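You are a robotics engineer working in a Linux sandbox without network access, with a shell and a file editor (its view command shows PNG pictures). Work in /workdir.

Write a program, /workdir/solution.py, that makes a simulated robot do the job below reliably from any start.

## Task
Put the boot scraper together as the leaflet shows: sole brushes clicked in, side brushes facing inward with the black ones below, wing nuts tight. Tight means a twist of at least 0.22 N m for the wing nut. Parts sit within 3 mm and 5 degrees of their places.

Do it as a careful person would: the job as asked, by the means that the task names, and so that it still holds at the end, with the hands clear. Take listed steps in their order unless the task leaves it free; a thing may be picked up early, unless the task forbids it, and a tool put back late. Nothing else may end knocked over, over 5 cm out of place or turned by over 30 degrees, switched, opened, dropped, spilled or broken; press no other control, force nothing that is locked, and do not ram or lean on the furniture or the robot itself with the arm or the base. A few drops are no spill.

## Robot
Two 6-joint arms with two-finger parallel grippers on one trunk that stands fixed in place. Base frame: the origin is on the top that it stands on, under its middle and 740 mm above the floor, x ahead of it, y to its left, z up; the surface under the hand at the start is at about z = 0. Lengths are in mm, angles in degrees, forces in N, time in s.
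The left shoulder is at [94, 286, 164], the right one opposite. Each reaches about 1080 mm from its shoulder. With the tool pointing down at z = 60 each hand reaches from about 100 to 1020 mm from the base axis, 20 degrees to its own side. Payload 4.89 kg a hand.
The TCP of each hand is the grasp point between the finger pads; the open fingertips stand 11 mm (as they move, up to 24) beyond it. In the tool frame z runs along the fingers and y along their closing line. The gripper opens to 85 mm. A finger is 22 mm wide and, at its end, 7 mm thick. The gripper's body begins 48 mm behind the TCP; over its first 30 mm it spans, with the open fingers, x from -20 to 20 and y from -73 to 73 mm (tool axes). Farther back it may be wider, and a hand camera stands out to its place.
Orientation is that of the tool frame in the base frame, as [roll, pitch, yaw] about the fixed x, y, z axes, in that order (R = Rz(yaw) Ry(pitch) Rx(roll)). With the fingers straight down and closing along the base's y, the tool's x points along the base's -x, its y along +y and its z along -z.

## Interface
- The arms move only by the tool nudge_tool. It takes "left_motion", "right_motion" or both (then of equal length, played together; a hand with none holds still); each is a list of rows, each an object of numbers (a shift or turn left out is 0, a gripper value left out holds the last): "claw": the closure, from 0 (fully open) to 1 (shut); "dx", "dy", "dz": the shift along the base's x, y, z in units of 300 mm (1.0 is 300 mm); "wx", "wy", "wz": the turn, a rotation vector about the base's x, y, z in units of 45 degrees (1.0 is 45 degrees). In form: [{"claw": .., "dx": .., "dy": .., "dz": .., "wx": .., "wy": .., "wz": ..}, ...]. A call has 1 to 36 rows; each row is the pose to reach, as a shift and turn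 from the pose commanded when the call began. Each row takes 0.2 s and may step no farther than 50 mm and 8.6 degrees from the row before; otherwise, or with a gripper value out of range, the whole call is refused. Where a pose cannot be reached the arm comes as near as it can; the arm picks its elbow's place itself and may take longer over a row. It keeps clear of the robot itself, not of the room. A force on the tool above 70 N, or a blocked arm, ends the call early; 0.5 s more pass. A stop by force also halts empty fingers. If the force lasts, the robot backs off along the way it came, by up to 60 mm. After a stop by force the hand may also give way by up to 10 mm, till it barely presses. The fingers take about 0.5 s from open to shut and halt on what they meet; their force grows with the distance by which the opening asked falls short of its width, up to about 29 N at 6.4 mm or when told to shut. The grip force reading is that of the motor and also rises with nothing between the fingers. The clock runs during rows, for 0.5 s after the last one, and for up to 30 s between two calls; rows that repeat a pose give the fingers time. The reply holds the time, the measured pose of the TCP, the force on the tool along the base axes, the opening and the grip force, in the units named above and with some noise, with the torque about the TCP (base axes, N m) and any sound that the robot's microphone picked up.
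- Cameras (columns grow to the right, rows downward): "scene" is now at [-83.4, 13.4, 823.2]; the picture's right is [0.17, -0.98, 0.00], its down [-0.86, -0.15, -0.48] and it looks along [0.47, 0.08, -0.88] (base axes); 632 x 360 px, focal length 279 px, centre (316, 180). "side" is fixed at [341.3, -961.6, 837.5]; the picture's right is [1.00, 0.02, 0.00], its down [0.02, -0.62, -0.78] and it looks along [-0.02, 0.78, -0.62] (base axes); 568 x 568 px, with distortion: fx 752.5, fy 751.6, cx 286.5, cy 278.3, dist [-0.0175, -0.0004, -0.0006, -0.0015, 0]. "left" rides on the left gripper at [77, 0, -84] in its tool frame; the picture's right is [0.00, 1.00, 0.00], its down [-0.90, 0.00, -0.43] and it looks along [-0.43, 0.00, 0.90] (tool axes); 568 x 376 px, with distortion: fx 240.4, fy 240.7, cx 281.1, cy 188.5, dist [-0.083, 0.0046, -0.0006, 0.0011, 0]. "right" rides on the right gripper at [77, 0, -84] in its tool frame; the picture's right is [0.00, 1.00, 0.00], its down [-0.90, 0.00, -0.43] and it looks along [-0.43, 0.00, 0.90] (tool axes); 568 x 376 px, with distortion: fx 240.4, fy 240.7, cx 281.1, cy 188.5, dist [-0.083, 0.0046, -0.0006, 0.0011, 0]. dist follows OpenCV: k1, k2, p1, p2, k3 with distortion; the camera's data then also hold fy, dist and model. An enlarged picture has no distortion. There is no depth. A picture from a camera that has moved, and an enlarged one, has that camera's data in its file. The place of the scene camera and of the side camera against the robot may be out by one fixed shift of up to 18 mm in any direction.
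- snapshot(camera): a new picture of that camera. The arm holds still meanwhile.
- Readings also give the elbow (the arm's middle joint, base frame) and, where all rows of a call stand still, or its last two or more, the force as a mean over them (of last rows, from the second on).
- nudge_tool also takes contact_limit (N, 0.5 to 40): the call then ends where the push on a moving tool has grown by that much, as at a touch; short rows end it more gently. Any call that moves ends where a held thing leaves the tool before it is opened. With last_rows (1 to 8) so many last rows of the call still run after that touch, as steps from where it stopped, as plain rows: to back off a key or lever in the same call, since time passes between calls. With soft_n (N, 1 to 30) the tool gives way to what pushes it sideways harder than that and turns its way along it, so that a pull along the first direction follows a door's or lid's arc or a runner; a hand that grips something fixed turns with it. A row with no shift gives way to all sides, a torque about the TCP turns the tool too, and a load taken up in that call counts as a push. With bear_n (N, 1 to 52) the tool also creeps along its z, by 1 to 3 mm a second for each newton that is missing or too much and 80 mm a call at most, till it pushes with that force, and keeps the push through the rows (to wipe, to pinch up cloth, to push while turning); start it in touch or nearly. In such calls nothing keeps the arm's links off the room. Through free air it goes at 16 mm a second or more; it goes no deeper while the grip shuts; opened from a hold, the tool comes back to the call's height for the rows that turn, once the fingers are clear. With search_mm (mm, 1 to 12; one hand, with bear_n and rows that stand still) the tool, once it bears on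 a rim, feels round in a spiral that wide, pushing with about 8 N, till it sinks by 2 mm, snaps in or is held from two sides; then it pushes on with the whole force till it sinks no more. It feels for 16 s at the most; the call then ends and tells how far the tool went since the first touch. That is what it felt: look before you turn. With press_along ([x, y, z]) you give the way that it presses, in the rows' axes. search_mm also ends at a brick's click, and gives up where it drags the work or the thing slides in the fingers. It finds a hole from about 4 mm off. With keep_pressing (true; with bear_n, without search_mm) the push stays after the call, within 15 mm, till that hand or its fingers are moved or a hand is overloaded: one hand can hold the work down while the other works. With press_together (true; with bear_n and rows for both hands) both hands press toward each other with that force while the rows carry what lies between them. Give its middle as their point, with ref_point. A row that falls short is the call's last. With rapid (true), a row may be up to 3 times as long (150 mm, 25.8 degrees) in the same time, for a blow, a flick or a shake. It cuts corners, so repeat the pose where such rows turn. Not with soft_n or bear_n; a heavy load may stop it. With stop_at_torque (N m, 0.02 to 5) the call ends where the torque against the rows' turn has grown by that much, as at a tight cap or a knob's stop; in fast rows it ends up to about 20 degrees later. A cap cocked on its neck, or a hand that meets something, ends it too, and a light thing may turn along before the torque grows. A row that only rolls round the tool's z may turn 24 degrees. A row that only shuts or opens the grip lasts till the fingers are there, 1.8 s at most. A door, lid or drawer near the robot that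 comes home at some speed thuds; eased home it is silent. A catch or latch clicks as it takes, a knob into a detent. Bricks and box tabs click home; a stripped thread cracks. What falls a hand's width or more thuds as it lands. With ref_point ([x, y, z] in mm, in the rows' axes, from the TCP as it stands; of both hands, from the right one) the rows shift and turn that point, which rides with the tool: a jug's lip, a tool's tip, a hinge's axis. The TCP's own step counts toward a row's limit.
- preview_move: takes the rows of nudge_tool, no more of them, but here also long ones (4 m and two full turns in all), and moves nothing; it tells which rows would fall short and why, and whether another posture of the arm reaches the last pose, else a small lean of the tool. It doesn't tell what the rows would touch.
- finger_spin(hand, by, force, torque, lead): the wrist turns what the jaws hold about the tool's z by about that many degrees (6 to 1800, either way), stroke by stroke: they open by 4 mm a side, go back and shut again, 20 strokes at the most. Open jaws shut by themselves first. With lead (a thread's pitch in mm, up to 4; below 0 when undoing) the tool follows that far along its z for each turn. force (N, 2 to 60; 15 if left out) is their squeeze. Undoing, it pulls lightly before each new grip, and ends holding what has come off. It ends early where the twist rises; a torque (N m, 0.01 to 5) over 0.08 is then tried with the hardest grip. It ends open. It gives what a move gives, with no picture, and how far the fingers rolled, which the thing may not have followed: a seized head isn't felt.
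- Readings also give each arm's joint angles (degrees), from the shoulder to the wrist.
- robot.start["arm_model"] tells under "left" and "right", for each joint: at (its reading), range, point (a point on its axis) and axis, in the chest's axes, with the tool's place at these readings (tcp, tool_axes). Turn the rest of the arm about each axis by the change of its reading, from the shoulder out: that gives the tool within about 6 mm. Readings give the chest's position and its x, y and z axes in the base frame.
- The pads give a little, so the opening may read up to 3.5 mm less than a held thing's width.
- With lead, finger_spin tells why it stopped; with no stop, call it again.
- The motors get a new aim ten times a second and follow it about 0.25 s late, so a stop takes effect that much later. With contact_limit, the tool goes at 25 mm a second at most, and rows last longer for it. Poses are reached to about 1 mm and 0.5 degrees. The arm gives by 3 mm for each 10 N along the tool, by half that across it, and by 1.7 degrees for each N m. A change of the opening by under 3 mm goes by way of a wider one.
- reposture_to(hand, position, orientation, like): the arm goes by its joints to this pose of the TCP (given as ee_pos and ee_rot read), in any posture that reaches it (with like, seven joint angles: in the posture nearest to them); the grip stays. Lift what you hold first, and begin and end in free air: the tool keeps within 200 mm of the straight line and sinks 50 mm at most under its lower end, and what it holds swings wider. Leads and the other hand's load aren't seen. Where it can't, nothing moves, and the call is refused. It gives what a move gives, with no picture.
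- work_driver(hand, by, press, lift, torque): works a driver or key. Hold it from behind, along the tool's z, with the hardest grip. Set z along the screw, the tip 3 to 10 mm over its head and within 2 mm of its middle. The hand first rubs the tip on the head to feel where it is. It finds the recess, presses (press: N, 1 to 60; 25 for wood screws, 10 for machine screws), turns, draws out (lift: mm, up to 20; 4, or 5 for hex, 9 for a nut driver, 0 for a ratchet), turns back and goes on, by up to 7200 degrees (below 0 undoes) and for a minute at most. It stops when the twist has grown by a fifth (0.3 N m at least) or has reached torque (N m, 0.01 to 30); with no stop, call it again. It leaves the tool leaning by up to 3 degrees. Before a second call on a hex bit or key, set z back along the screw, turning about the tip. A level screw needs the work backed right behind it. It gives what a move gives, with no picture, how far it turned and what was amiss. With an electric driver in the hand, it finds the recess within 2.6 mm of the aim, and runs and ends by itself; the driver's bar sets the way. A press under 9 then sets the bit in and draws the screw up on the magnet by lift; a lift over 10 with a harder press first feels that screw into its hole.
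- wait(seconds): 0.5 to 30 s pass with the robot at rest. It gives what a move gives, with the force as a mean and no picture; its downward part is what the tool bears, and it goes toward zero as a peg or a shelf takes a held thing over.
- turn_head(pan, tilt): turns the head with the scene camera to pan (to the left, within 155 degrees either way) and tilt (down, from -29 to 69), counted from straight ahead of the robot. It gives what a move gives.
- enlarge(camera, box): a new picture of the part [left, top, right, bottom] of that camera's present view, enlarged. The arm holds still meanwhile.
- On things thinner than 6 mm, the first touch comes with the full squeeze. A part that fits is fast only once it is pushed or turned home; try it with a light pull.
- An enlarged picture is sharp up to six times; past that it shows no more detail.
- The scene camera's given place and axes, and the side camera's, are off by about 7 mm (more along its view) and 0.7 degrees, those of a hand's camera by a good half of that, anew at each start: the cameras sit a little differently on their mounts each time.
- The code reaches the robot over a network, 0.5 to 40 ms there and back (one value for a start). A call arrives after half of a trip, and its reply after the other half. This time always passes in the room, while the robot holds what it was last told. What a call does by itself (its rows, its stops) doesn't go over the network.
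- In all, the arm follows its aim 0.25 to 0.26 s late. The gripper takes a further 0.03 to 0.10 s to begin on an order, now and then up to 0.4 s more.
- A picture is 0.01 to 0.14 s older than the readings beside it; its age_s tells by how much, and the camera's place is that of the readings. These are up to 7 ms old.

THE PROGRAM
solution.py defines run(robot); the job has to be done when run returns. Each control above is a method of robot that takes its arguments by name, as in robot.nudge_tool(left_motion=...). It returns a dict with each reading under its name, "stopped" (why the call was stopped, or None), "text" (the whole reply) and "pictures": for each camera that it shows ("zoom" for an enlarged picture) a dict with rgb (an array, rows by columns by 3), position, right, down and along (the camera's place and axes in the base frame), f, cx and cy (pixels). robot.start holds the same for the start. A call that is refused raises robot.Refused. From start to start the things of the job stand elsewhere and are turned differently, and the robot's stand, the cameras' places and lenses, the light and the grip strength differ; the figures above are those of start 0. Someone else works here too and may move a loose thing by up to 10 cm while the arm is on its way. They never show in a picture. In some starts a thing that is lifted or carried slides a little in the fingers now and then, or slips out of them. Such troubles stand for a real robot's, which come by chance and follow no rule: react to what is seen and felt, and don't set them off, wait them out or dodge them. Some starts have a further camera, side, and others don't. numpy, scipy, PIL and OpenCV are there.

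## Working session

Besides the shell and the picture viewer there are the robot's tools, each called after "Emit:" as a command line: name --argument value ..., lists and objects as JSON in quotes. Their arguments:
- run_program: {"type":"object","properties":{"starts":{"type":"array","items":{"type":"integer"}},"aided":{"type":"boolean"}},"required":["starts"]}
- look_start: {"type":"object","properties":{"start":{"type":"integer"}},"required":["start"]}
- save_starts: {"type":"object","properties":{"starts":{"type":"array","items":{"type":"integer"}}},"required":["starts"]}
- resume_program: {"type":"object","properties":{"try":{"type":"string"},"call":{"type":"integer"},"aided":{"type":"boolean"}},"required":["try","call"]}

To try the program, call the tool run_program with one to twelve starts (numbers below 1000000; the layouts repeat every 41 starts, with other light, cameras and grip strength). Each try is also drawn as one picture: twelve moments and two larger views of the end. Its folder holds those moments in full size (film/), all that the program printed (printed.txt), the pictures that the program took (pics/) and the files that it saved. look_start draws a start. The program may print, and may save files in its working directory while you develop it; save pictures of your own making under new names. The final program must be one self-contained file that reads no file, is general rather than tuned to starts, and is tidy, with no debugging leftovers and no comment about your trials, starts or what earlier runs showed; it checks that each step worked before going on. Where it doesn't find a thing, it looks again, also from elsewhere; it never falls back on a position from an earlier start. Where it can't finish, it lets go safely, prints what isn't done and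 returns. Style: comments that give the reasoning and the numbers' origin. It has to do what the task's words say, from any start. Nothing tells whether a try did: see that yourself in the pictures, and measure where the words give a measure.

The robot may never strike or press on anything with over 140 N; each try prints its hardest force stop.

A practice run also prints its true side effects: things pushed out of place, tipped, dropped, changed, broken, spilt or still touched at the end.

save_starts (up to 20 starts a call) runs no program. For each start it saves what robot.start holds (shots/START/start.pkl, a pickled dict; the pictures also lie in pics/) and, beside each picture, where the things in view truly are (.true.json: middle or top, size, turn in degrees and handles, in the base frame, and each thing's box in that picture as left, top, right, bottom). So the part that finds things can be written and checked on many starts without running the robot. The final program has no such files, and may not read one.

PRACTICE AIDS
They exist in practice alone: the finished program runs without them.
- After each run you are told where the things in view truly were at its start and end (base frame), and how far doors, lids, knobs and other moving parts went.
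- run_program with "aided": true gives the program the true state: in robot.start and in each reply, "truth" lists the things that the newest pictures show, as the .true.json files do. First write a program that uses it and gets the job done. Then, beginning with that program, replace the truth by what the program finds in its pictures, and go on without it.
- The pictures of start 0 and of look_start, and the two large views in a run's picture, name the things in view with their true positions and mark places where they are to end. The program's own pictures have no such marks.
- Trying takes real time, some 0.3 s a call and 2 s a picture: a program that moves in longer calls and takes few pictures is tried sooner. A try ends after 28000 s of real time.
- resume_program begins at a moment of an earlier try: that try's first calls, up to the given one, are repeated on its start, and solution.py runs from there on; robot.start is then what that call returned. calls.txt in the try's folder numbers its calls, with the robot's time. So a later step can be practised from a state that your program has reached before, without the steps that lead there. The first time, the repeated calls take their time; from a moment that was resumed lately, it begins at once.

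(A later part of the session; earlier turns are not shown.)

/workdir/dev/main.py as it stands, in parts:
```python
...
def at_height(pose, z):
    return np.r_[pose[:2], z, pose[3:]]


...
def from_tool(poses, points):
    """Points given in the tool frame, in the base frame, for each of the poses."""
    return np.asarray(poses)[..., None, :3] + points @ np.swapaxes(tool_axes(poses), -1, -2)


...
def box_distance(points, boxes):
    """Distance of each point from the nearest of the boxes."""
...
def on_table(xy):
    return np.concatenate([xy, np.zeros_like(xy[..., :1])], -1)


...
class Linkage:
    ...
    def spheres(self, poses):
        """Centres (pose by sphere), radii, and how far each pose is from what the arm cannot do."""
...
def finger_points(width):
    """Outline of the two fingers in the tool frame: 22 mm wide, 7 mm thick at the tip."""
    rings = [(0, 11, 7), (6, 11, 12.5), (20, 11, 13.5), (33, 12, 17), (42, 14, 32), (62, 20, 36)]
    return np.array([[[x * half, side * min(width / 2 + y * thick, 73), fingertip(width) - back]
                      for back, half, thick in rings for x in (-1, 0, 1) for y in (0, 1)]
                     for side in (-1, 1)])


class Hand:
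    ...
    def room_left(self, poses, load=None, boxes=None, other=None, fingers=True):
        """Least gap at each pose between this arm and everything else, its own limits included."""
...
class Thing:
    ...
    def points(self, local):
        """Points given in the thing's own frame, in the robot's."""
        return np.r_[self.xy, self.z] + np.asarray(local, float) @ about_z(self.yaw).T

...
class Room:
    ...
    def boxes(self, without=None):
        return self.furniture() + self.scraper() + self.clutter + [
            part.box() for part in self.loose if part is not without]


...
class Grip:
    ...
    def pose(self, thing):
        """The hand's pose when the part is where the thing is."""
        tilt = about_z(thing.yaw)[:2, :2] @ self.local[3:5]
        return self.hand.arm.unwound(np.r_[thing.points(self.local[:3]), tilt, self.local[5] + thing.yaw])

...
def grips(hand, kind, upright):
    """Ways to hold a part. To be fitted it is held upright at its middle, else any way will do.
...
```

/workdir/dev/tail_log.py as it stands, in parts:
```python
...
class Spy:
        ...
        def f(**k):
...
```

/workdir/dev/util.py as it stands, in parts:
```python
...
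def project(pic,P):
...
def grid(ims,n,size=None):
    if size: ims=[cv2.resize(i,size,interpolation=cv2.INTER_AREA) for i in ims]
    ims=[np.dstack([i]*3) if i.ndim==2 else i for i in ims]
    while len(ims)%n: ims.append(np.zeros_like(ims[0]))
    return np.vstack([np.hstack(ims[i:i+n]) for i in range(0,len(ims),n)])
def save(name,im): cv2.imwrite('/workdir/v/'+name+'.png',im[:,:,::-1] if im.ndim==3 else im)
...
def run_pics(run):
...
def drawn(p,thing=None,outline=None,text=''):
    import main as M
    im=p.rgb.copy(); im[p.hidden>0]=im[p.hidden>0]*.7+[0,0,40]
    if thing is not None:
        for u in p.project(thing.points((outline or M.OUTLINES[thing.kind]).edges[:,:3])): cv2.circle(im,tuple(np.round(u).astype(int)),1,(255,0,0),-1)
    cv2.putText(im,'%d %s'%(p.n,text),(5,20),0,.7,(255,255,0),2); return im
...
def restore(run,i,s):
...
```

```bash
cd /workdir/runs; head -32 022_start8/log.txt | cut -c1-210; echo; grep -n -B9 "TROUBLE" 022_start8/all.txt | head -24 | cut -c1-220
```

```text
  72    61 calibrate True [303.9  84.4] 6.44 0.06 true-est [0.1 1.6] dz -0.1 yaw 0.6 tilt 0
  72    61 survey [736. 536.] 11 [('sole', 433, 499, 0.54)] 15
  72    61 PICK right sole bru (218 -279 z0 y12) 0.87 local [ 3.1  2.1 30.7 -8.  12.   0. ] open 57 cost 28.00
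  76    85   inspect [ 1.4 -3.5] -2.72 true-est [ 0.5 -1. ] dz 0.0 yaw 1.3 tilt 0
  87   114 PUT sole bru (120 -119 z0 y90) 1.00
  87   114 PICK right sole bru (120 -119 z0 y90) 1.00 local [ 0.  0. 28.  0.  0.  0.] open 52 cost 0.00
  90   120   inspect [ 0.6 -0.8] -0.97 true-est [0.8 0.6] dz 0.0 yaw -0.0 tilt 0
  99   134 MODES {'sole b': 'A1', 'scrape': 'N1', 'sleeve': 'A1', 'black ': 'N2', 'yellow': 'N1', 'wing n': 'A1'}
 104   137   base [-0.  0.] 0.01 true-est [0.1 1.5] dz -0.1 yaw 0.6 tilt 0
 108   145   in hand [-0.72 -0.97  0.46] w 36.00 true-est [ 0.7 -0.2] dz -0.2 yaw 0.4 tilt 0
 112   150    ! ['heard: snap'] None
 113   152   click True 0.24
 115   157 FITTED sole brush (-31, 21)
 115   157 PICK left sole bru (433 499 z0 y169) 0.54 local [  0.    7.5  37.8 -30.    0.    0. ] open 65 cost 79.81
 120   173   inspect [-22.8   4.8] 0.51 true-est [ 3.  -0.4] dz 0.0 yaw 0.2 tilt 0
 135   188 TROUBLE in pick_up : the fingers did not close on the sole brush
 137   193 search sole brush [409.8 504.1]
 140   196   known ['*sole bru (408 510 z0 y170) 0.82']
 140   196 CLOSE *sole bru (408 510 z0 y170) 0.82
 144   208   is sole bru (408 510 z0 y169) 0.84 true-est [-1.1  0.5] dz 0.0 yaw 1.2 tilt 0
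 144   208 PICK left sole bru (408 510 z0 y169) 0.84 local [-15.    7.5  37.8 -30.    0.    0. ] open 56 cost 127.68
 149   225   inspect [1.3 0.9] -1.10 true-est [0.  1.7] dz 0.0 yaw 2.3 tilt 0
 156   234 TROUBLE in pick_up : the fingers did not close on the sole brush
 158   239 search sole brush [409.3 510.6]
 161   242   known ['*sole bru (410 515 z0 y168) 0.79']
 161   242 CLOSE *sole bru (410 515 z0 y168) 0.79
 166   256   is sole bru (410 515 z0 y168) 0.79 true-est [-0.1  0.3] dz 0.0 yaw -0.1 tilt 0
 166   256 PICK right sleeve (450 423 z0 y0) 1.00 local [-1.7 -2.9 28.7 10.4 -6.  60. ] open 36 cost 12.00
 170   268   inspect [ 1.  -0.2] 0.00 true-est [0.6 0. ] dz 0.0 yaw 0.0 tilt 0
 186   303 PUT sleeve (120 56 z0 y135) 1.00
 186   303 PICK right wing nut (538 457 z0 y5) 1.00 local [ -9.   -3.3  30.2  12.3 -33.8  20. ] open 34 cost 46.00
 190   316   inspect [-0.7  0.6] -0.75 true-est [ 0.6 -0.7] dz -0.5 yaw 1.0 tilt 0

82-   127 181.9 l r1  [408.1, 496.9, 37.7] [-150.1, 0.0, -10.5] F [0.7, 0.2, -1.1] M [0.02, 0.01, 0.04] w 65.1  
83-   128 182.6 l r1  [409.2, 497.1, 37.6] [-150.1, 0.0, -10.0] F [-0.1, 0.1, -0.2] M [0.01, 0.01, 0.0] w 65.1  
84-   129 183.3 l r1  [408.6, 495.8, 37.7] [-150.1, 0.0, -10.0] F [-0.6, -0.1, 0.2] M [-0.02, -0.04, 0.01] w 65.1  
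85-   130 184.1 l r1  [408.2, 496.8, 37.6] [-149.7, 0.2, -10.0] F [0.3, 1.2, 0.6] M [0.03, 0.02, 0.02] w 65.1  
86-   131 184.8 l r1  [407.9, 496.9, 37.4] [-150.1, 0.1, -10.5] F [0.1, 0.3, -0.9] M [-0.01, 0.03, 0.03] w 65.1  
87-   132 185.5 l r1  [409.1, 496.0, 37.4] [-149.9, -0.4, -10.0] F [1.3, -1.0, 0.0] M [0.0, 0.04, -0.02] w 65.1  
88-   133 186.2 l r1  [409.2, 497.1, 38.4] [-150.1, 0.0, -10.0] F [-0.6, 0.1, -0.3] M [-0.02, -0.05, 0.0] w 65.1  
89-   134 187.0 l r1  [408.2, 497.0, 38.5] [-150.1, 0.0, -10.0] F [0.0, 0.3, -0.4] M [0.03, 0.0, -0.01] w 65.1  
90-   135 188.4 l r1  [408.2, 496.1, 41.1] [-149.7, 0.2, -10.0] F [-1.6, 1.0, 10.0] M [-0.03, 0.05, 0.03] w 40.3  
91: 135   188 TROUBLE in pick_up : the fingers did not close on the sole brush
--
106-   148 224.8 l r12 {'contact_limit': 7.0} [423.9, 497.3, 108.7] [-150.0, -0.1, -11.1] F [0.0, 0.0, -0.4] M [-0.03, -0.01, 0.0] w 56.8  
107- 149   225   inspect [1.3 0.9] -1.10 true-est [0.  1.7] dz 0.0 yaw 2.3 tilt 0
108-   150 227.1 l r7 {'contact_limit': 7.0} [424.1, 498.5, 79.2] [-150.0, -0.2, -12.1] F [0.8, -0.6, 0.0] M [-0.01, -0.02, 0.03] w 56.8  
109-   151 227.8 l r1  [422.9, 499.2, 78.0] [-150.2, 0.3, -12.6] F [-0.1, -0.5, -0.2] M [0.03, 0.01, 0.01] w 56.8  
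110-   152 230.4 l r8 {'contact_limit': 7.0} [423.2, 499.3, 38.5] [-150.2, 0.2, -12.5] F [0.2, 0.4, 0.5] M [0.01, 0.03, 0.03] w 56.8  
111-   153 231.1 l r1  [423.4, 499.2, 37.7] [-149.9, -0.3, -11.9] F [0.2, -0.4, -0.2] M [-0.03, -0.02, 0.03] w 56.8  
112-   154 231.8 l r1  [422.3, 499.0, 38.1] [-150.1, 0.1, -12.3] F [-0.8, 0.0, -0.1] M [0.01, -0.01, 0.01] w 56.8  
113-   155 232.5 l r1  [422.0, 500.1, 38.1] [-150.1, 0.0, -12.3] F [0.2, 0.3, -0.7] M [0.01, -0.01, -0.01] w 56.8  
114-   156 234.4 l r1  [423.0, 499.8, 41.1] [-150.1, -0.2, -12.1] F [-1.6, -0.6, 8.0] M [-0.09, 0.08, 0.02] w 40.6  
115: 156   234 TROUBLE in pick_up : the fingers did not close on the sole brush
--
158-   195 323.3 r r1  [528.3, 453.9, 30.8] [180.0, 36.1, -155.8] F [-0.6, 0.0, 0.0] M [0.0, 0.01, -0.02] w 15.7  
159-   196 326.8 r r14  [529.0, 451.9, 179.9] [180.0, 36.1, -155.8] F [-0.7, -0.2, -0.6] M [-0.02, -0.01, 0.02] w 15.7  
```

```bash
cd /workdir/runs; cat > /workdir/dev/tr.sh <<'E'
#!/bin/bash
# tr.sh RUN [from] [to]: the log without routine lines
awk -v a=${2:-0} -v b=${3:-99999} '$1>=a && $1<=b' /workdir/runs/$1/log.txt | grep -v -E "  base \[|  in hand|  inspect|  click True|  slide True|  thread True|  start nut True|  tight|heard: snap|calibrate|local .* cost .*xx" | sed -E 's/ +/ /g; s/ local .*open/ o/; s/TROUBLE in/T/; s/true-est/t-e/; s/A force.*//' | awk '!/PICK/ || /\*/ || 1' | cut -c1-${W:-150}
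E
chmod +x /workdir/dev/tr.sh; /workdir/dev/tr.sh 022_start0 | grep -v -E "FITTED|PICK (left|right) [a-z]" | head -92
```

```text
 74 67 survey [688. 584.] 10 [] 15
 81 97 MODES {'sole b': 'B1', 'scrape': 'B1', 'sleeve': 'B2', 'black ': 'N2', 'yellow': 'N1', 'wing n': 'B1'}
 105 146 DROP B sole brush [284. 117.5 179.5 -0.1 0.1 -0.2]
 106 148 ! ['heard: thud'] None
 108 150 T fit : the sole brush has slipped out of the fingers
 108 150 search sole brush [284.2 118.3]
 112 156 known ['*sole bru (283 120 z19 y176) 0.89']
 112 156 CLOSE *sole bru (283 120 z19 y176) 0.89
 114 160 is *sole bru (286 124 z19 y-0) 0.89 t-e [-2. -6.9] dz 1.0 yaw 0.0 tilt 0
 114 160 PICK left *sole bru (286 124 z19 y-0) 0.89 o 65 cost 106.39
 121 174 ! ['heard: pop'] None
 121 174 T pick_up : the fingers did not close on the sole brush
 123 179 search sole brush [286. 123.9]
 126 181 known ['*sole bru (286 124 z19 y0) 0.89']
 126 181 CLOSE *sole bru (286 124 z19 y0) 0.89
 128 184 is *sole bru (292 127 z49 y-1) 0.80 t-e [-8.4 -8.1] dz -29.2 yaw 0.7 tilt 0
 128 184 PICK left *sole bru (292 127 z49 y-1) 0.80 o 57 cost 16.00
 137 199 T pick_up : the fingers did not close on the sole brush
 139 204 search sole brush [292.5 127. ]
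 142 205 known ['*sole bru (280 111 z19 y-0) 0.83']
 142 205 CLOSE *sole bru (280 111 z19 y-0) 0.83
 144 209 is *sole bru (284 111 z19 y0) 0.83 t-e [-1.3 -7.5] dz -1.0 yaw 0.0 tilt 22
 144 209 PICK left *sole bru (284 111 z19 y0) 0.83 o 65 cost 106.39
 149 220 T pick_up : the hand met something
 151 224 search sole brush [284.3 111.5]
 154 226 known ['*L.sole b (282 90 z19 y180) 0.75']
 154 226 CLOSE *L.sole b (282 90 z19 y180) 0.75
 156 230 is *L.sole b (283 91 z19 y180) 0.67 t-e [ 0.4 -1. ] dz -6.0 yaw 0.5 tilt 96
 156 230 PICK left *L.sole b (283 91 z19 y180) 0.67 o 52 cost -77.29
 175 274 PUT *sole bru (470 -196 z0 y270) 1.00
 175 274 CLOSE *sole bru (470 -196 z0 y270) 1.00
 177 276 is sole bru (475 -193 z0 y90) 0.88 t-e [-1.8 0.8] dz 0.0 yaw 0.4 tilt 0
 222 353 DROP B scraper bar [182.1 124.8 181. -0.2 0. 89.6]
 225 357 T fit : the scraper bar has slipped out of the fingers
 225 357 search scraper bar [182.3 124.4]
 229 363 known ['*scraper (183 119 z33 y90) 0.92']
 229 363 CLOSE *scraper (183 119 z33 y90) 0.92
 231 367 is *scraper (181 132 z33 y89) 0.85 t-e [-8.2 -1.1] dz -20.0 yaw 0.9 tilt 0
 231 367 PICK right *scraper (181 132 z33 y89) 0.85 o 30 cost 0.00
 237 383 T pick_up : the fingers did not close on the scraper bar
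 239 387 search scraper bar [181. 132.2]
 243 393 known ['*scraper (183 120 z33 y90) 0.93']
 243 393 CLOSE *scraper (183 120 z33 y90) 0.93
 245 397 is *scraper (184 132 z33 y90) 0.81 t-e [-8.1 1.1] dz -20.0 yaw 0.3 tilt 0
 245 397 PICK left *scraper (184 132 z33 y90) 0.81 o 30 cost 13.35
 262 448 PUT *scraper (395 279 z0 y0) 1.00
 262 448 CLOSE *scraper (395 279 z0 y0) 1.00
 264 450 is scraper (387 281 z0 y-0) 1.00 t-e [0.4 0.8] dz 0.0 yaw 0.1 tilt 0
 293 499 T slide_in : the scraper bar has turned in the fingers
 304 535 PUT *scraper (395 279 z0 y0) 1.00
 304 535 CLOSE *scraper (395 279 z0 y0) 1.00
 306 536 is scraper (389 281 z0 y4) 0.84 t-e [ 9.3 -1.2] dz 0.0 yaw -3.5 tilt 0
 321 563 ! [] stopped in row 13 (right hand): the held thing left the tool; the commanded pose is now the measured one
 322 564 T locate_base : the scraper bar has slipped out of the fingers
 323 564 search scraper bar [333.2 234.6]
 327 570 known ['*scraper (342 259 z6 y108) 1.00']
 327 570 CLOSE *scraper (342 259 z6 y108) 1.00
 329 574 is *scraper (342 259 z6 y108) 1.00 t-e [-1.8 2.7] dz 5.5 yaw -0.1 tilt 11
 329 574 PICK left *scraper (342 259 z6 y108) 1.00 o 30 cost 3.65
 347 613 PUT *scraper (420 279 z0 y90) 1.00
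 347 613 CLOSE *scraper (420 279 z0 y90) 1.00
 349 614 is scraper (420 278 z0 y90) 1.00 t-e [-0. 0.3] dz 0.0 yaw 0.3 tilt 0
 440 769 DROP B sleeve [325.3 53. 180.6 -0.1 -0.1 0.3]
 441 771 ! ['heard: thud'] None
 443 773 T fit : the sleeve has slipped out of the fingers
 443 773 search sleeve [326.1 53.1]
 447 779 known ['*sleeve (323 52 z13 y0) 1.00', 'sleeve (369 -280 z0 y0) 1.00']
 447 779 CLOSE *sleeve (323 52 z13 y0) 1.00
 449 783 is *sleeve (323 53 z13 y0) 1.00 t-e [0.4 0.1] dz 0.0 yaw 0.0 tilt 0
 449 783 PICK left *sleeve (323 53 z13 y0) 1.00 o 36 cost 52.58
 463 818 PUT *sleeve (420 179 z0 y0) 1.00
 463 818 CLOSE *sleeve (420 179 z0 y0) 1.00
 465 819 is sleeve (420 179 z0 y0) 1.00 t-e [-0.5 -0.7] dz 0.0 yaw 0.0 tilt 0
 574 994 T line_up : the black side brush has slid in the fingers
 582 1019 PUT black si (270 329 z0 y0) 1.00
 655 1160 PUT yellow s (270 -71 z0 y0) 1.00
 790 1359 ! [] stopped in row 14 (left hand): the held thing left the tool; the commanded pose is now the measured one
 791 1360 T pick_up : the wing nut has slipped out of the fingers
 792 1361 search wing nut [ 547.3 -216.2]
 796 1369 known ['wing nut (425 404 z0 y131) 1.00', 'wing nut (441 511 z0 y24) 1.00', '*L.wing n (529 -245 z0 y158) 0.99']
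 796 1369 CLOSE *L.wing n (529 -245 z0 y158) 0.99
 798 1372 is *L.wing n (529 -245 z0 y157) 1.00 t-e [-0.5 -0. ] dz -0.5 yaw -2.1 tilt 90
 798 1372 PICK right *L.wing n (529 -245 z0 y157) 1.00 o 55 cost -100
 807 1393 ! [] stopped in row 14 (right hand): the held thing left the tool; the commanded pose is now the measured one
 808 1394 T pick_up : the wing nut has slipped out of the fingers
 810 1397 search wing nut [ 530.6 -245.1]
 813 1399 known ['wing nut (425 404 z0 y131) 1.00', 'wing nut (441 511 z0 y24) 1.00', '*wing nut (523 -233 z0 y-2) 0.97']
 813 1399 CLOSE *wing nut (523 -233 z0 y-2) 0.97
 815 1402 is wing nut (523 -234 z0 y-2) 1.00 t-e [-0.1 -0.6] dz -0.5 yaw -0.8 tilt 0
 929 1569 T start_nut : a move was refused: row 1 steps farther than a row can; nothing moved
 937 1594 PUT wing nut (270 -71 z0 y0) 1.00
1055 1777 PUT wing nut (320 304 z0 y225) 1.00
```

```bash
cd /workdir/runs; f() { awk -v a=$2 -v b=$3 '$1>=a && $1<=b' 022_start$1/all.txt | sed -E 's/ +/ /g; s/, /,/g' | cut -c1-170; echo; }; f 0 286 293; f 0 927 929; /workdir/dev/tr.sh 022_start0 1090 1125 | head -12; for s in 1; do /workdir/dev/tr.sh 022_start$s | grep -v -E "FITTED|PICK (left|right) [a-z]" | head -40; done
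```

```text
 286 486.9 r r12 {'bear_n': 2.2,'press_along': [0,0,-1]} [181.6,125.1,71.5] [-179.8,0.1,89.9] F [1.7,0.9,-0.2] M [-0.11,-0.09,0.06] w 12.3 
 287 489.8 r r12 {'bear_n': 2.2,'press_along': [0,0,-1]} [181.6,125.1,71.5] [-179.8,0.1,89.9] F [2.8,0.5,1.0] M [-0.07,-0.1,0.08] w 12.3 
 288 490.5 r r1 [181.1,126.1,72.9] [-179.7,0.5,89.8] F [0.3,-4.1,-2.9] M [-0.23,-0.01,-0.02] w 12.3 
 289 493.5 r r12 {'bear_n': 2.2,'press_along': [0,0,-1]} [181.8,125.8,71.8] [-179.6,0.1,89.9] F [0.2,-4.3,0.1] M [-0.05,0.01,0.05] w 12.3 
 290 496.4 r r12 {'bear_n': 2.2,'press_along': [0,0,-1]} [181.6,125.9,71.8] [-179.7,0.2,89.7] F [2.5,-6.7,1.6] M [-0.07,-0.05,-0.04] w 12.3 
 291 497.1 r r1 [182.2,125.9,75.0] [-179.7,-0.1,89.8] F [-0.5,0.5,-0.4] M [0.01,-0.02,0.01] w 12.3 
 292 497.8 r r1 [181.6,125.3,75.2] [179.7,-0.3,89.9] F [0.3,3.4,2.1] M [-0.03,-0.03,0.0] w 7.0 
 293 499.0 r r3 [181.5,125.3,75.1] [179.7,-0.3,89.9] F [0.5,4.6,2.1] M [-0.02,-0.01,0.02] w 7.0 
 293 499 TROUBLE in slide_in : the scraper bar has turned in the fingers

 927 1565.9 l r1 [228.3,29.1,129.3] [-179.8,0.1,-179.8] F [-0.4,-0.8,0.2] M [0.01,0.0,0.02] w 16.8 
 928 1566.7 l r1 [228.3,29.0,129.8] [179.9,0.1,179.8] F [0.0,1.2,0.5] M [-0.04,-0.04,0.01] w 16.8 
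 929 1569.3 l r10 {'bear_n': 2.5} [228.8,29.3,126.5] [179.9,0.1,179.8] F [-0.9,0.6,1.4] M [-0.01,0.0,-0.02] w 16.8 
 929 1569 TROUBLE in start_nut : a move was refused: row 1 steps farther than a row can; nothing moved

1092 1840 known ['*L.wing n (189 266 z0 y4) 0.83']
1092 1840 CLOSE *L.wing n (189 266 z0 y4) 0.83
1094 1846 is *L.wing n (189 267 z0 y3) 0.83 t-e [ 0.2 -0. ] dz -0.5 yaw 1.0 tilt 90
1094 1846 T advance : no wing nut can be got at
1094 1846 search wing nut [188.8 267. ]
1097 1848 known ['*L.wing n (189 266 z0 y4) 0.83']
1097 1848 CLOSE *L.wing n (189 266 z0 y4) 0.83
1099 1856 is *L.wing n (189 267 z0 y4) 0.83 t-e [0. 0.3] dz -0.5 yaw 0.4 tilt 90
1099 1856 T advance : no wing nut can be got at
1099 1856 search wing nut [189. 266.7]
1102 1858 known ['*L.wing n (189 266 z0 y4) 0.84']
1102 1858 CLOSE *L.wing n (189 266 z0 y4) 0.84
 74 58 survey [736. 736.] 11 [] 15
 74 58 PULL [277.7 275.8]
 87 109 PUT yellow s (120 131 z0 y90) 1.00
 87 109 pulled [277.7 275.8]
 87 109 PULL [277.7 275.8]
 104 135 pulled [297. 237.3]
 111 149 T pick_up : the hand met something
 113 154 search sole brush [301.8 -57.6]
 117 160 known ['sole bru (146 614 z0 y57) 1.00', '*sole bru (301 -55 z0 y4) 0.81']
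 117 160 CLOSE *sole bru (301 -55 z0 y4) 0.81
 119 163 is sole bru (301 -55 z0 y4) 0.84 t-e [ 0.8 -1.7] dz 0.0 yaw -0.2 tilt 0
 127 184 MODES {'sole b': 'C2', 'scrape': 'N1', 'sleeve': 'A2', 'black ': 'B2', 'yellow': 'N2', 'wing n': 'A4'}
 138 198 DROP C sole brush [320.2 267.2 61. 0.1 -0.1 175.6]
 143 206 click False 17.75
 143 206 T fit : the sole brush did not go home
 144 209 ! ['heard: pop'] None
 155 250 PUT sole bru (170 -69 z0 y0) 1.00
 199 340 PUT sole bru (170 -69 z0 y0) 1.00
 326 557 DROP A sleeve [345.6 666. 180.4 43.3 25.2 29.9]
 327 559 ! ['heard: thud'] None
 330 563 T fit : the sleeve has slipped out of the fingers
 330 563 search sleeve [345.4 666.1]
 333 565 known ['*sleeve (350 611 z0 y0) 1.00', 'sleeve (497 421 z0 y0) 1.00']
 333 565 CLOSE *sleeve (350 611 z0 y0) 1.00
 335 568 is sleeve (350 611 z0 y0) 1.00 t-e [0.6 0.5] dz 0.0 yaw 0.0 tilt 0
 384 656 PUT sleeve (470 306 z0 y0) 1.00
 388 668 T inspect : the sleeve is not where it was
 390 671 search sleeve [470. 306.]
 394 678 known ['*sleeve (469 233 z0 y0) 1.00']
 394 678 CLOSE *sleeve (469 233 z0 y0) 1.00
 396 682 is sleeve (469 233 z0 y0) 1.00 t-e [0.2 0.6] dz 0.0 yaw 0.0 tilt 0
 396 682 T advance : no sleeve can be got at
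 396 682 search sleeve [468.8 233.4]
 399 684 known ['*sleeve (469 233 z0 y0) 1.00']
 399 684 CLOSE *sleeve (469 233 z0 y0) 1.00
 401 688 is sleeve (469 233 z0 y0) 1.00 t-e [0.1 0.6] dz 0.0 yaw 0.0 tilt 0
 401 688 T advance : no sleeve can be got at
 401 688 search sleeve [468.9 233.4]
 404 691 known ['*sleeve (469 233 z0 y0) 1.00']
 404 691 CLOSE *sleeve (469 233 z0 y0) 1.00
```

```bash
cd /workdir/runs; t() { /workdir/dev/tr.sh 022_start$1 $2 $3 | grep -v -E "FITTED|PICK (left|right) [a-z]| search |CLOSE" | head -$4; echo; }; t 11 0 200 12; t 10 0 330 34; grep -h -E "click|PRESSED|snap|pop" 022_start0/log.txt | head; grep -h -E "click|PRESSED|snap|pop" 022_start10/log.txt| head
```

```text
 72 68 survey [688. 588.] 8 [] 15
 80 106 MODES {'sole b': 'A2', 'scrape': 'N1', 'sleeve': 'B3', 'black ': 'C2', 'yellow': 'B1', 'wing n': 'A4'}
 81 108 DROP A sole brush [ 238.6 -226.6 180.1 -49.7 6.5 -187.7]
 85 114 T fit : the sole brush has slipped out of the fingers
 90 122 known ['sole bru (265 506 z0 y47) 0.88', '*sole bru (243 -192 z0 y10) 0.79']
 92 126 is sole bru (244 -192 z0 y10) 0.79 t-e [-0.7 -4.5] dz 0.0 yaw -1.1 tilt 0
 106 170 PUT sole bru (120 -92 z0 y270) 1.00
 148 254 PUT sole bru (120 -92 z0 y90) 1.00

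 72 64 survey [736. 536.] 8 [] 15
 80 100 MODES {'sole b': 'B1', 'scrape': 'C1', 'sleeve': 'B2', 'black ': 'C1', 'yellow': 'N1', 'wing n': 'C4'}
 113 174 PUT sole bru (145 81 z0 y90) 1.00
 118 184 T pick_up : the hand met something
 125 196 known ['*sole bru (168 19 z0 y90) 0.80']
 127 200 is sole bru (168 16 z0 y90) 0.87 t-e [-0.3 0.1] dz 0.0 yaw 0.9 tilt 0
 140 228 DROP B sole brush [336.3 93.5 177.5 0. 0. 1.2]
 141 229 ! ['heard: thud'] None
 143 231 T fit : the sole brush has slipped out of the fingers
 146 233 known ['*sole bru (339 93 z19 y-0) 0.92']
 148 236 is *sole bru (336 94 z19 y0) 0.93 t-e [-0.4 0.3] dz 1.0 yaw 1.0 tilt 0
 148 236 PICK left *sole bru (336 94 z19 y0) 0.93 o 65 cost 106.39
 157 251 ! ['heard: pop'] None
 157 251 T pick_up : the fingers did not close on the sole brush
 162 257 known ['*sole bru (339 91 z19 y1) 0.92']
 164 261 is *sole bru (339 91 z19 y0) 0.92 t-e [-2.2 1. ] dz 1.0 yaw 0.9 tilt 0
 164 261 PICK left *sole bru (339 91 z19 y0) 0.92 o 65 cost 106.39
 174 282 T pick_up : the fingers did not close on the sole brush
 179 290 known ['*sole bru (338 114 z19 y3) 0.93']
 181 294 is *sole bru (340 113 z19 y1) 0.93 t-e [-2.8 -5. ] dz -1.0 yaw -0.2 tilt 24
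 181 294 PICK left *sole bru (340 113 z19 y1) 0.93 o 43 cost 52.70
 185 307 T pick_up : the hand met something
 190 313 known ['*sole bru (335 117 z19 y1) 0.93']
 192 317 is *sole bru (337 118 z19 y1) 0.92 t-e [-0.1 -4.9] dz -2.0 yaw -0.4 tilt 17
 206 342 PICK left *sole bru (337 118 z19 y1) 0.92 o 43 cost 39.58
 211 360 T pick_up : the hand met something
 216 366 known ['*sole bru (338 122 z19 y0) 0.95']
 218 370 is *sole bru (340 121 z19 y1) 0.94 t-e [-2.9 -3.9] dz -3.0 yaw 0.1 tilt 13
 233 396 PICK right *sole bru (340 121 z19 y1) 0.94 o 52 cost 26.82
 248 433 PUT *sole bru (145 81 z0 y270) 1.00
 250 435 is sole bru (145 84 z0 y90) 0.93 t-e [-0.7 0.3] dz 0.0 yaw 0.5 tilt 0
 302 518 DROP C scraper bar [235.8 86.4 86.6 0.1 0. 90.6]
 305 522 T fit : the scraper bar has slipped out of the fingers
 311 531 known ['*scraper (238 90 z33 y91) 0.90']

  93   116    ! ['heard: snap'] None
  93   116   click True -0.14
 121   174    ! ['heard: pop'] None
 207   322    ! ['heard: snap'] None
 208   323   click True 2.76
  93   119    ! ['heard: snap'] None
  93   119   click True -0.78
 157   251    ! ['heard: pop'] None
 273   476    ! ['heard: snap'] None
 274   478   click True -0.28
 341   586 PRESSED *scraper  (236 89 z33 y89) 0.80
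 683  1072 PRESSED *black si (336 166 z41 y180) 0.57
```

```bash
cd /workdir/dev; cat > t26.py <<'E'
from util import *; import main as M, time, itertools,sys
np.set_printoptions(precision=0,suppress=True,linewidth=200)
for s,k in ((1,M.SLEEVE),(0,M.NUT),(6,M.NUT),(11,M.NUT),(9,M.YELLOW)):
    room,H,d=restore('022_start%d'%s,-1,s)
    part=[p for p in room.loose if p.kind.standing is k][0]
    print(s,part.kind.name,part.xy,part.z,round(part.yaw),'base',room.base.xy,'fix',[np.round(f[:2]) for f in room.fixtures],'shunned',[len(h.shunned) for h in H])
    print('   clutter near',[np.round(c[:7]) for c in room.clutter if M.box_distance(M.on_table(part.xy),[c])<40])
    for h in H:
        G=list(M.grips(h,part.kind,False)); G=[g for g in G if g.opening==min(x.opening for x in G) or g.righted or 1]
        poses=np.array([g.pose(part) for g in G]); boxes=room.boxes(without=part)
        fg=np.array([M.box_distance(M.from_tool(p,M.finger_points(g.opening).reshape(-1,3)),boxes).min() for g,p in zip(G,poses)])
        arm=h.room_left(poses,M.NOTHING,boxes,fingers=False); slack=h.arm.spheres(poses)[2]
        up=h.room_left(np.array([M.at_height(p,180) for p in poses]),M.NOTHING,boxes,fingers=False)
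        m=np.minimum(np.minimum(fg,arm),up); i=m.argmax()
        print('  ',h.side,'best',G[i].local[3:],'finger %.0f arm %.0f slack %.0f up %.0f'%(fg[i],arm[i],slack[i],up[i]),'| max finger %.0f arm %.0f'%(fg.max(),arm.max()))
E
python t26.py; cd ..; t() { /workdir/dev/tr.sh 022_start$1 $2 $3 | grep -v -E "FITTED|PICK (left|right) [a-z]| search |CLOSE" | head -$4; echo; }; t 4 200 9999 16; t 13 250 9999 24
```

```text
1 sleeve [469. 234.] 0.0 0 base [297. 237.] fix [array([ 634., -496.]), array([ 760., -496.]), array([628., 278.]), array([754., 278.])] shunned [1, 0]
   clutter near [array([445., 181.,   0.,   1.,  65.,  18.,  36.])]
   left best [ 0.  0. 15.] finger 0 arm 42 slack 170 up 112 | max finger 0 arm 44
   right best [ 0.  0. 15.] finger 0 arm 42 slack 262 up 104 | max finger 0 arm 44
0 wing nut [189. 267.] 0.0 3 base [262. 124.] fix [array([ 582., -660.]), array([ 709., -660.]), array([576., 126.]), array([703., 126.])] shunned [3, 1]
   clutter near []
   left best [  0.  12. 180.] finger 0 arm -9 slack -9 up -9 | max finger 14 arm -9
   right best [  0.  24. 180.] finger 0 arm -20 slack 87 up 11 | max finger 14 arm -8
6 wing nut [549. 305.] 0.0 351 base [296.  68.] fix [array([ 630., -696.]), array([ 757., -696.]), array([628.,  78.]), array([754.,  78.])] shunned [0, 0]
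   clutter near []
   left best [ -0. -12.   0.] finger 0 arm 26 slack 167 up 48 | max finger 2 arm 43
   right best [ -0. -12.   0.] finger 0 arm 26 slack 123 up 57 | max finger 2 arm 48
11 wing nut [ 306. -133.] 0.0 81 base [273. 132.] fix [array([ 582., -662.]), array([ 709., -662.]), array([576., 127.]), array([703., 127.])] shunned [8, 1]
   clutter near [array([ 270., -167.,    1.,    0.,   78.,   26.,   26.]), array([270., -67.,   1.,   0.,  78.,  26.,  26.])]
   left best [0. 0. 0.] finger 0 arm 51 slack 67 up 67 | max finger 0 arm 52
   right best [-43.   0. 270.] finger 0 arm 10 slack 59 up 90 | max finger 0 arm 52
9 yellow side brush [252. -19.] 0.0 2 base [258. 125.] fix [array([ 582., -659.]), array([ 709., -659.]), array([576., 127.]), array([703., 127.])] shunned [0, 0]
   clutter near []
   left best [0. 0. 0.] finger 0 arm 2 slack 189 up 112 | max finger 0 arm 26
   right best [0. 0. 0.] finger 0 arm 2 slack 167 up 112 | max finger 0 arm 26
 219 376 T inspect : the sleeve is not where it was
 231 393 known ['sleeve (202 569 z0 y0) 1.00', 'sleeve (613 528 z0 y0) 1.00', '*sleeve (280 199 z13 y0) 0.78']
 233 397 is *sleeve (293 178 z13 y0) 0.54 t-e [ 138.3 -118.7] dz -19.0 yaw 0.0 tilt 90
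 233 397 PICK left *sleeve (293 178 z13 y0) 0.54 o 36 cost 62.40
 238 413 T pick_up : the fingers did not close on the sleeve
 243 419 known ['sleeve (202 569 z0 y0) 1.00', 'sleeve (613 528 z0 y0) 1.00', '*L.sleeve (433 55 z0 y-4) 0.80']
 248 430 T look_closely : the sleeve is not where it seemed to be
 251 432 known ['sleeve (202 569 z0 y0) 1.00', 'sleeve (613 528 z0 y0) 1.00', '*sleeve (383 207 z13 y0) 0.71']
 253 436 is *sleeve (394 176 z13 y0) 0.55 t-e [ 37.1 -117. ] dz -19.0 yaw 0.0 tilt 90
 253 436 PICK left *sleeve (394 176 z13 y0) 0.55 o 36 cost 62.40
 258 453 T pick_up : the fingers did not close on the sleeve
 264 464 known ['sleeve (202 569 z0 y0) 1.00', 'sleeve (613 528 z0 y0) 1.00', '*sleeve (269 182 z13 y0) 0.77']
 266 467 is *sleeve (297 178 z13 y0) 0.51 t-e [ 133.7 -119. ] dz -19.0 yaw 0.0 tilt 90
 266 467 PICK left *sleeve (297 178 z13 y0) 0.51 o 36 cost 62.40
 272 484 T pick_up : the fingers did not close on the sleeve
 277 491 known ['sleeve (202 569 z0 y0) 1.00', 'sleeve (613 528 z0 y0) 1.00', '*sleeve (422 62 z0 y0) 0.76']

 333 553 ! [] stopped in row 2 (right hand): it sank and bears again, or is held from two sides; the commanded pose is now the measured one
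 333 553 search: ['the right tool went since the first touch: [0.2, -0.5, -56.8]', 'stopped in row 2 (right hand): it sank and bears again, or is held
 391 657 PUT sleeve (445 -44 z0 y0) 1.00
 402 677 DROP B sleeve [339.6 -24.4 180.6 -0.2 -0.1 25.9]
 403 678 ! ['heard: thud'] None
 405 680 T fit : the sleeve has slipped out of the fingers
 447 750 known ['*sleeve (372 -40 z13 y0) 0.66']
 452 761 T look_closely : the sleeve is not where it seemed to be
 467 785 known ['*sleeve (231 9 z13 y0) 0.72']
 469 789 is *sleeve (202 25 z55 y0) 0.54 t-e [ 42.3 -41.2] dz -42.4 yaw 0.0 tilt 0
 469 789 PICK left *sleeve (202 25 z55 y0) 0.54 o 36 cost 0.00
 477 806 T pick_up : the fingers did not close on the sleeve
 485 816 known ['*sleeve (353 153 z41 y0) 0.87']
 490 827 T look_closely : the sleeve is not where it seemed to be
 529 897 known ['*sleeve (387 178 z13 y0) 0.62']
 534 909 T look_closely : the sleeve is not where it seemed to be
 558 947 known ['*sleeve (378 138 z13 y0) 0.72']
 563 959 T look_closely : the sleeve is not where it seemed to be
 582 988 known ['*sleeve (321 169 z13 y0) 0.71']
 587 1000 T look_closely : the sleeve is not where it seemed to be
 617 1056 known ['*sleeve (257 7 z13 y0) 0.72']
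 622 1067 T look_closely : the sleeve is not where it seemed to be
 661 1126 known ['*sleeve (361 -38 z13 y0) 0.69']
 663 1131 is *sleeve (337 -19 z13 y0) 0.49 t-e [-93.4 3. ] dz 0.0 yaw 0.0 tilt 0
```

```bash
cd /workdir/dev; cat > t27.py <<'E'
from util import *; import main as M
ims=[]
for s,ns in ((4,(233,248,253,266,284)),(13,(452,469,490,534,563,587,663))):
    P=run_pics('022_start%d'%s)
    for n in ns:
        c=[p for p in P if p.tag=='look_closely' and p.n<=n]
        p=c[-1]; im=drawn(p,text='s%d'%s)
        u=p.project(p.arg.points([0,0,p.arg.kind.height/2])); cv2.circle(im,tuple(np.round(u).astype(int)),40,(255,0,0),1)
        ims.append(cv2.resize(im,(350,350),interpolation=cv2.INTER_AREA))
save('a',grid(ims,4))
E
python t27.py
```

```text
(no output)
```

View /workdir/v/a.png

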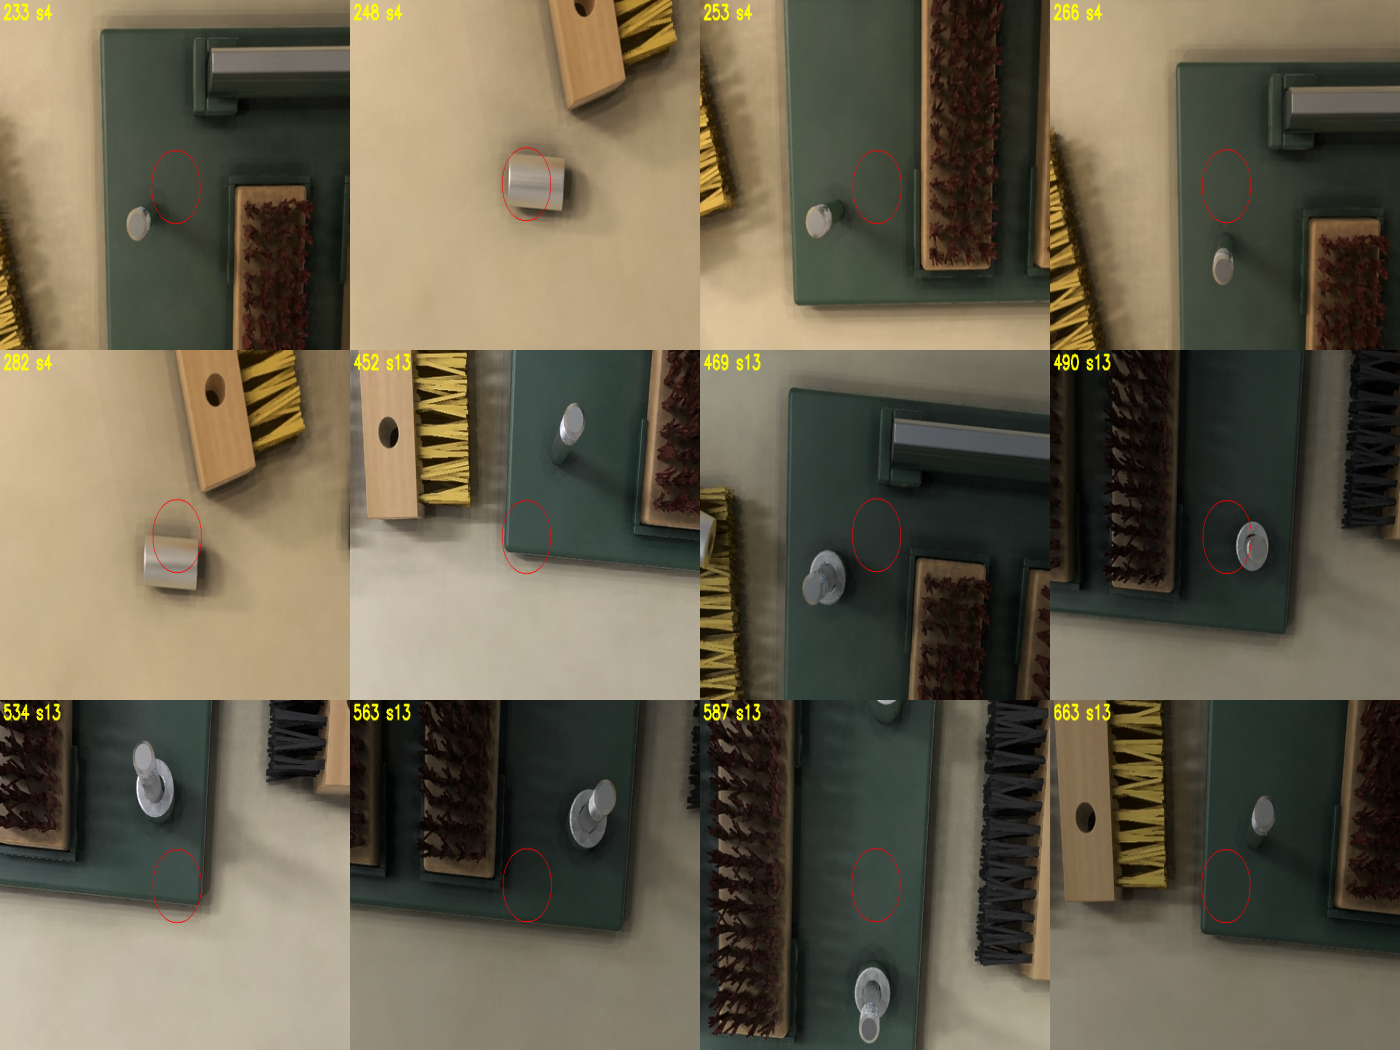

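```bash
cd /workdir/runs; t() { W=130 /workdir/dev/tr.sh 022_start$1 $2 $3 | grep -v -E "FITTED|PICK (left|right) [a-z]| search |CLOSE|known" | head -$4; echo; }; grep -E "click|snap|pop" 022_start11/log.txt; t 11 560 860 22;  t 10 430 560 8; t 2 0 9999 200 | grep -E "DROP|PRESSED| T " ; t 9 0 330 30 | grep -E "DROP|PRESSED| T |click|pop"; t 6 0 9999 200 | grep -E "DROP|PRESSED| T " | head -11
```

```text
 127   205    ! ['heard: snap'] None
 128   207   click True -0.44
 168   289    ! ['heard: snap'] None
 168   289   click True -0.34
 533   944    ! ['heard: pop'] None
 564 993 is *yellow s (364 130 z49 y348) 0.43 t-e [ 8. -4.6] dz -10.4 yaw 14.6 tilt 39
 564 993 PICK left *yellow s (364 130 z49 y348) 0.43 o 60 cost 27.74
 569 1003 T pick_up : the hand met something
 576 1012 is *yellow s (359 132 z49 y349) 0.44 t-e [13.8 -3.7] dz -10.4 yaw 13.2 tilt 36
 576 1012 PICK right *yellow s (359 132 z49 y349) 0.44 o 60 cost 32.86
 585 1031 T pick_up : the fingers did not close on the yellow side brush
 593 1046 is *yellow s (362 132 z49 y349) 0.41 t-e [12.1 -4.3] dz -10.4 yaw 15.1 tilt 40
 593 1046 PICK left *yellow s (362 132 z49 y349) 0.41 o 60 cost 25.76
 601 1058 T pick_up : the fingers did not close on the yellow side brush
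 608 1067 is *yellow s (371 134 z31 y-1) 0.61 t-e [ 7.1 -4. ] dz 5.8 yaw 8.8 tilt 31
 608 1067 PICK left *yellow s (371 134 z31 y-1) 0.61 o 66 cost 29.44
 631 1128 PUT *yellow s (320 433 z0 y0) 1.00
 633 1131 is yellow s (326 437 z0 y358) 0.95 t-e [-0.6 -0.3] dz 0.0 yaw 0.2 tilt 3
 652 1155 T line_up : the yellow side brush has slid in the fingers
 660 1177 PUT yellow s (320 433 z0 y0) 1.00
 703 1243 DROP A wing nut [ 447.8 -109.5 178.4 -15.5 -47.4 71.5]
 704 1245 ! ['heard: thud'] None
 707 1249 T fit : the wing nut has slipped out of the fingers
 713 1262 is *L.wing n (557 -155 z0 y212) 0.99 t-e [-0.1 0.7] dz -1.5 yaw -0.6 tilt 122
 713 1262 PICK left *L.wing n (557 -155 z0 y212) 0.99 o 37 cost 12.00
 721 1280 T pick_up : the fingers did not close on the wing nut
 729 1297 is *L.wing n (556 -163 z0 y214) 1.00 t-e [0.5 0.1] dz -0.5 yaw -1.7 tilt 90

 445 734 T locate_base : the studs are not where they were
 451 742 is *sleeve (282 -7 z13 y0) 0.97 t-e [ 0.3 -0.5] dz 68.0 yaw 0.0 tilt 0
 470 754 T locate_base : the studs are not where they were
 476 762 is *sleeve (282 -8 z13 y0) 0.94 t-e [ 0.2 -0.3] dz 68.0 yaw 0.0 tilt 0
 495 773 T locate_base : the studs are not where they were
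 501 781 is *sleeve (282 -7 z13 y0) 0.91 t-e [ 0.1 -0.9] dz 68.0 yaw 0.0 tilt 0
 520 793 T locate_base : the studs are not where they were
 526 801 is *sleeve (282 -8 z13 y0) 0.92 t-e [ 0. -0.1] dz 68.0 yaw 0.0 tilt 0

 84 96 DROP B sole brush [338. 51.2 178.1 0. -0.1 0.5]
 87 100 T fit : the sole brush has slipped out of the fingers
 97 117 T pick_up : the fingers did not close on the sole brush
 192 323 T pick_up : the sole brush has slipped out of the fingers
 259 465 T pick_up : the scraper bar has slipped out of the fingers
 430 813 DROP A sleeve [469.8 57. 180.4 35.7 35.3 44.9]
 434 818 T fit : the sleeve has slipped out of the fingers
 513 937 T fit : the black side brush did not go home
 619 1148 DROP B yellow side brush [355.6 55.4 181.6 0.4 -0.2 0.8]
 622 1152 T fit : the yellow side brush has slipped out of the fingers
1015 1741 T put_down : the wing nut has slipped out of the fingers
1043 1793 DROP C wing nut [279.8 176.8 140.4 -0. 0.1 195.1]
1046 1796 T fit : the wing nut has turned in the fingers
 96 141 DROP B sole brush [278.9 130.4 178.4 0.1 -0.1 0.7]
 99 145 T fit : the sole brush has slipped out of the fingers
 145 228 click False 1.10
 145 228 T fit : the sole brush did not go home
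 171 285 click False 1.90
 171 285 T fit : the sole brush did not go home
 199 344 click False 2.80
 199 344 T fit : the sole brush did not go home
 278 508 DROP B scraper bar [179.2 123.9 180.6 0.1 0.2 91.1]
 281 511 T fit : the scraper bar has slipped out of the fingers
 103 157 T locate_base : the sole brush has slipped out of the fingers
 177 312 DROP A sole brush [145.6 -43.8 180.7 0.6 50.1 89.6]
 181 318 T fit : the sole brush has slipped out of the fingers
 240 422 DROP A sleeve [401.1 303.7 179.8 43.5 24.7 29.9]
 244 428 T fit : the sleeve has slipped out of the fingers
 439 792 DROP C yellow side brush [309.9 149.4 141.8 -0.3 -0. 180. ]
 442 796 T fit : the yellow side brush has slipped out of the fingers
 463 832 PRESSED *yellow s (309 148 z67 y180) 0.80
 756 1282 DROP A wing nut [556.5 364.9 176.1 0. 0.1 -13.1]
 760 1287 T fit : the wing nut has slipped out of the fingers
 765 1295 T advance : no wing nut can be got at
```

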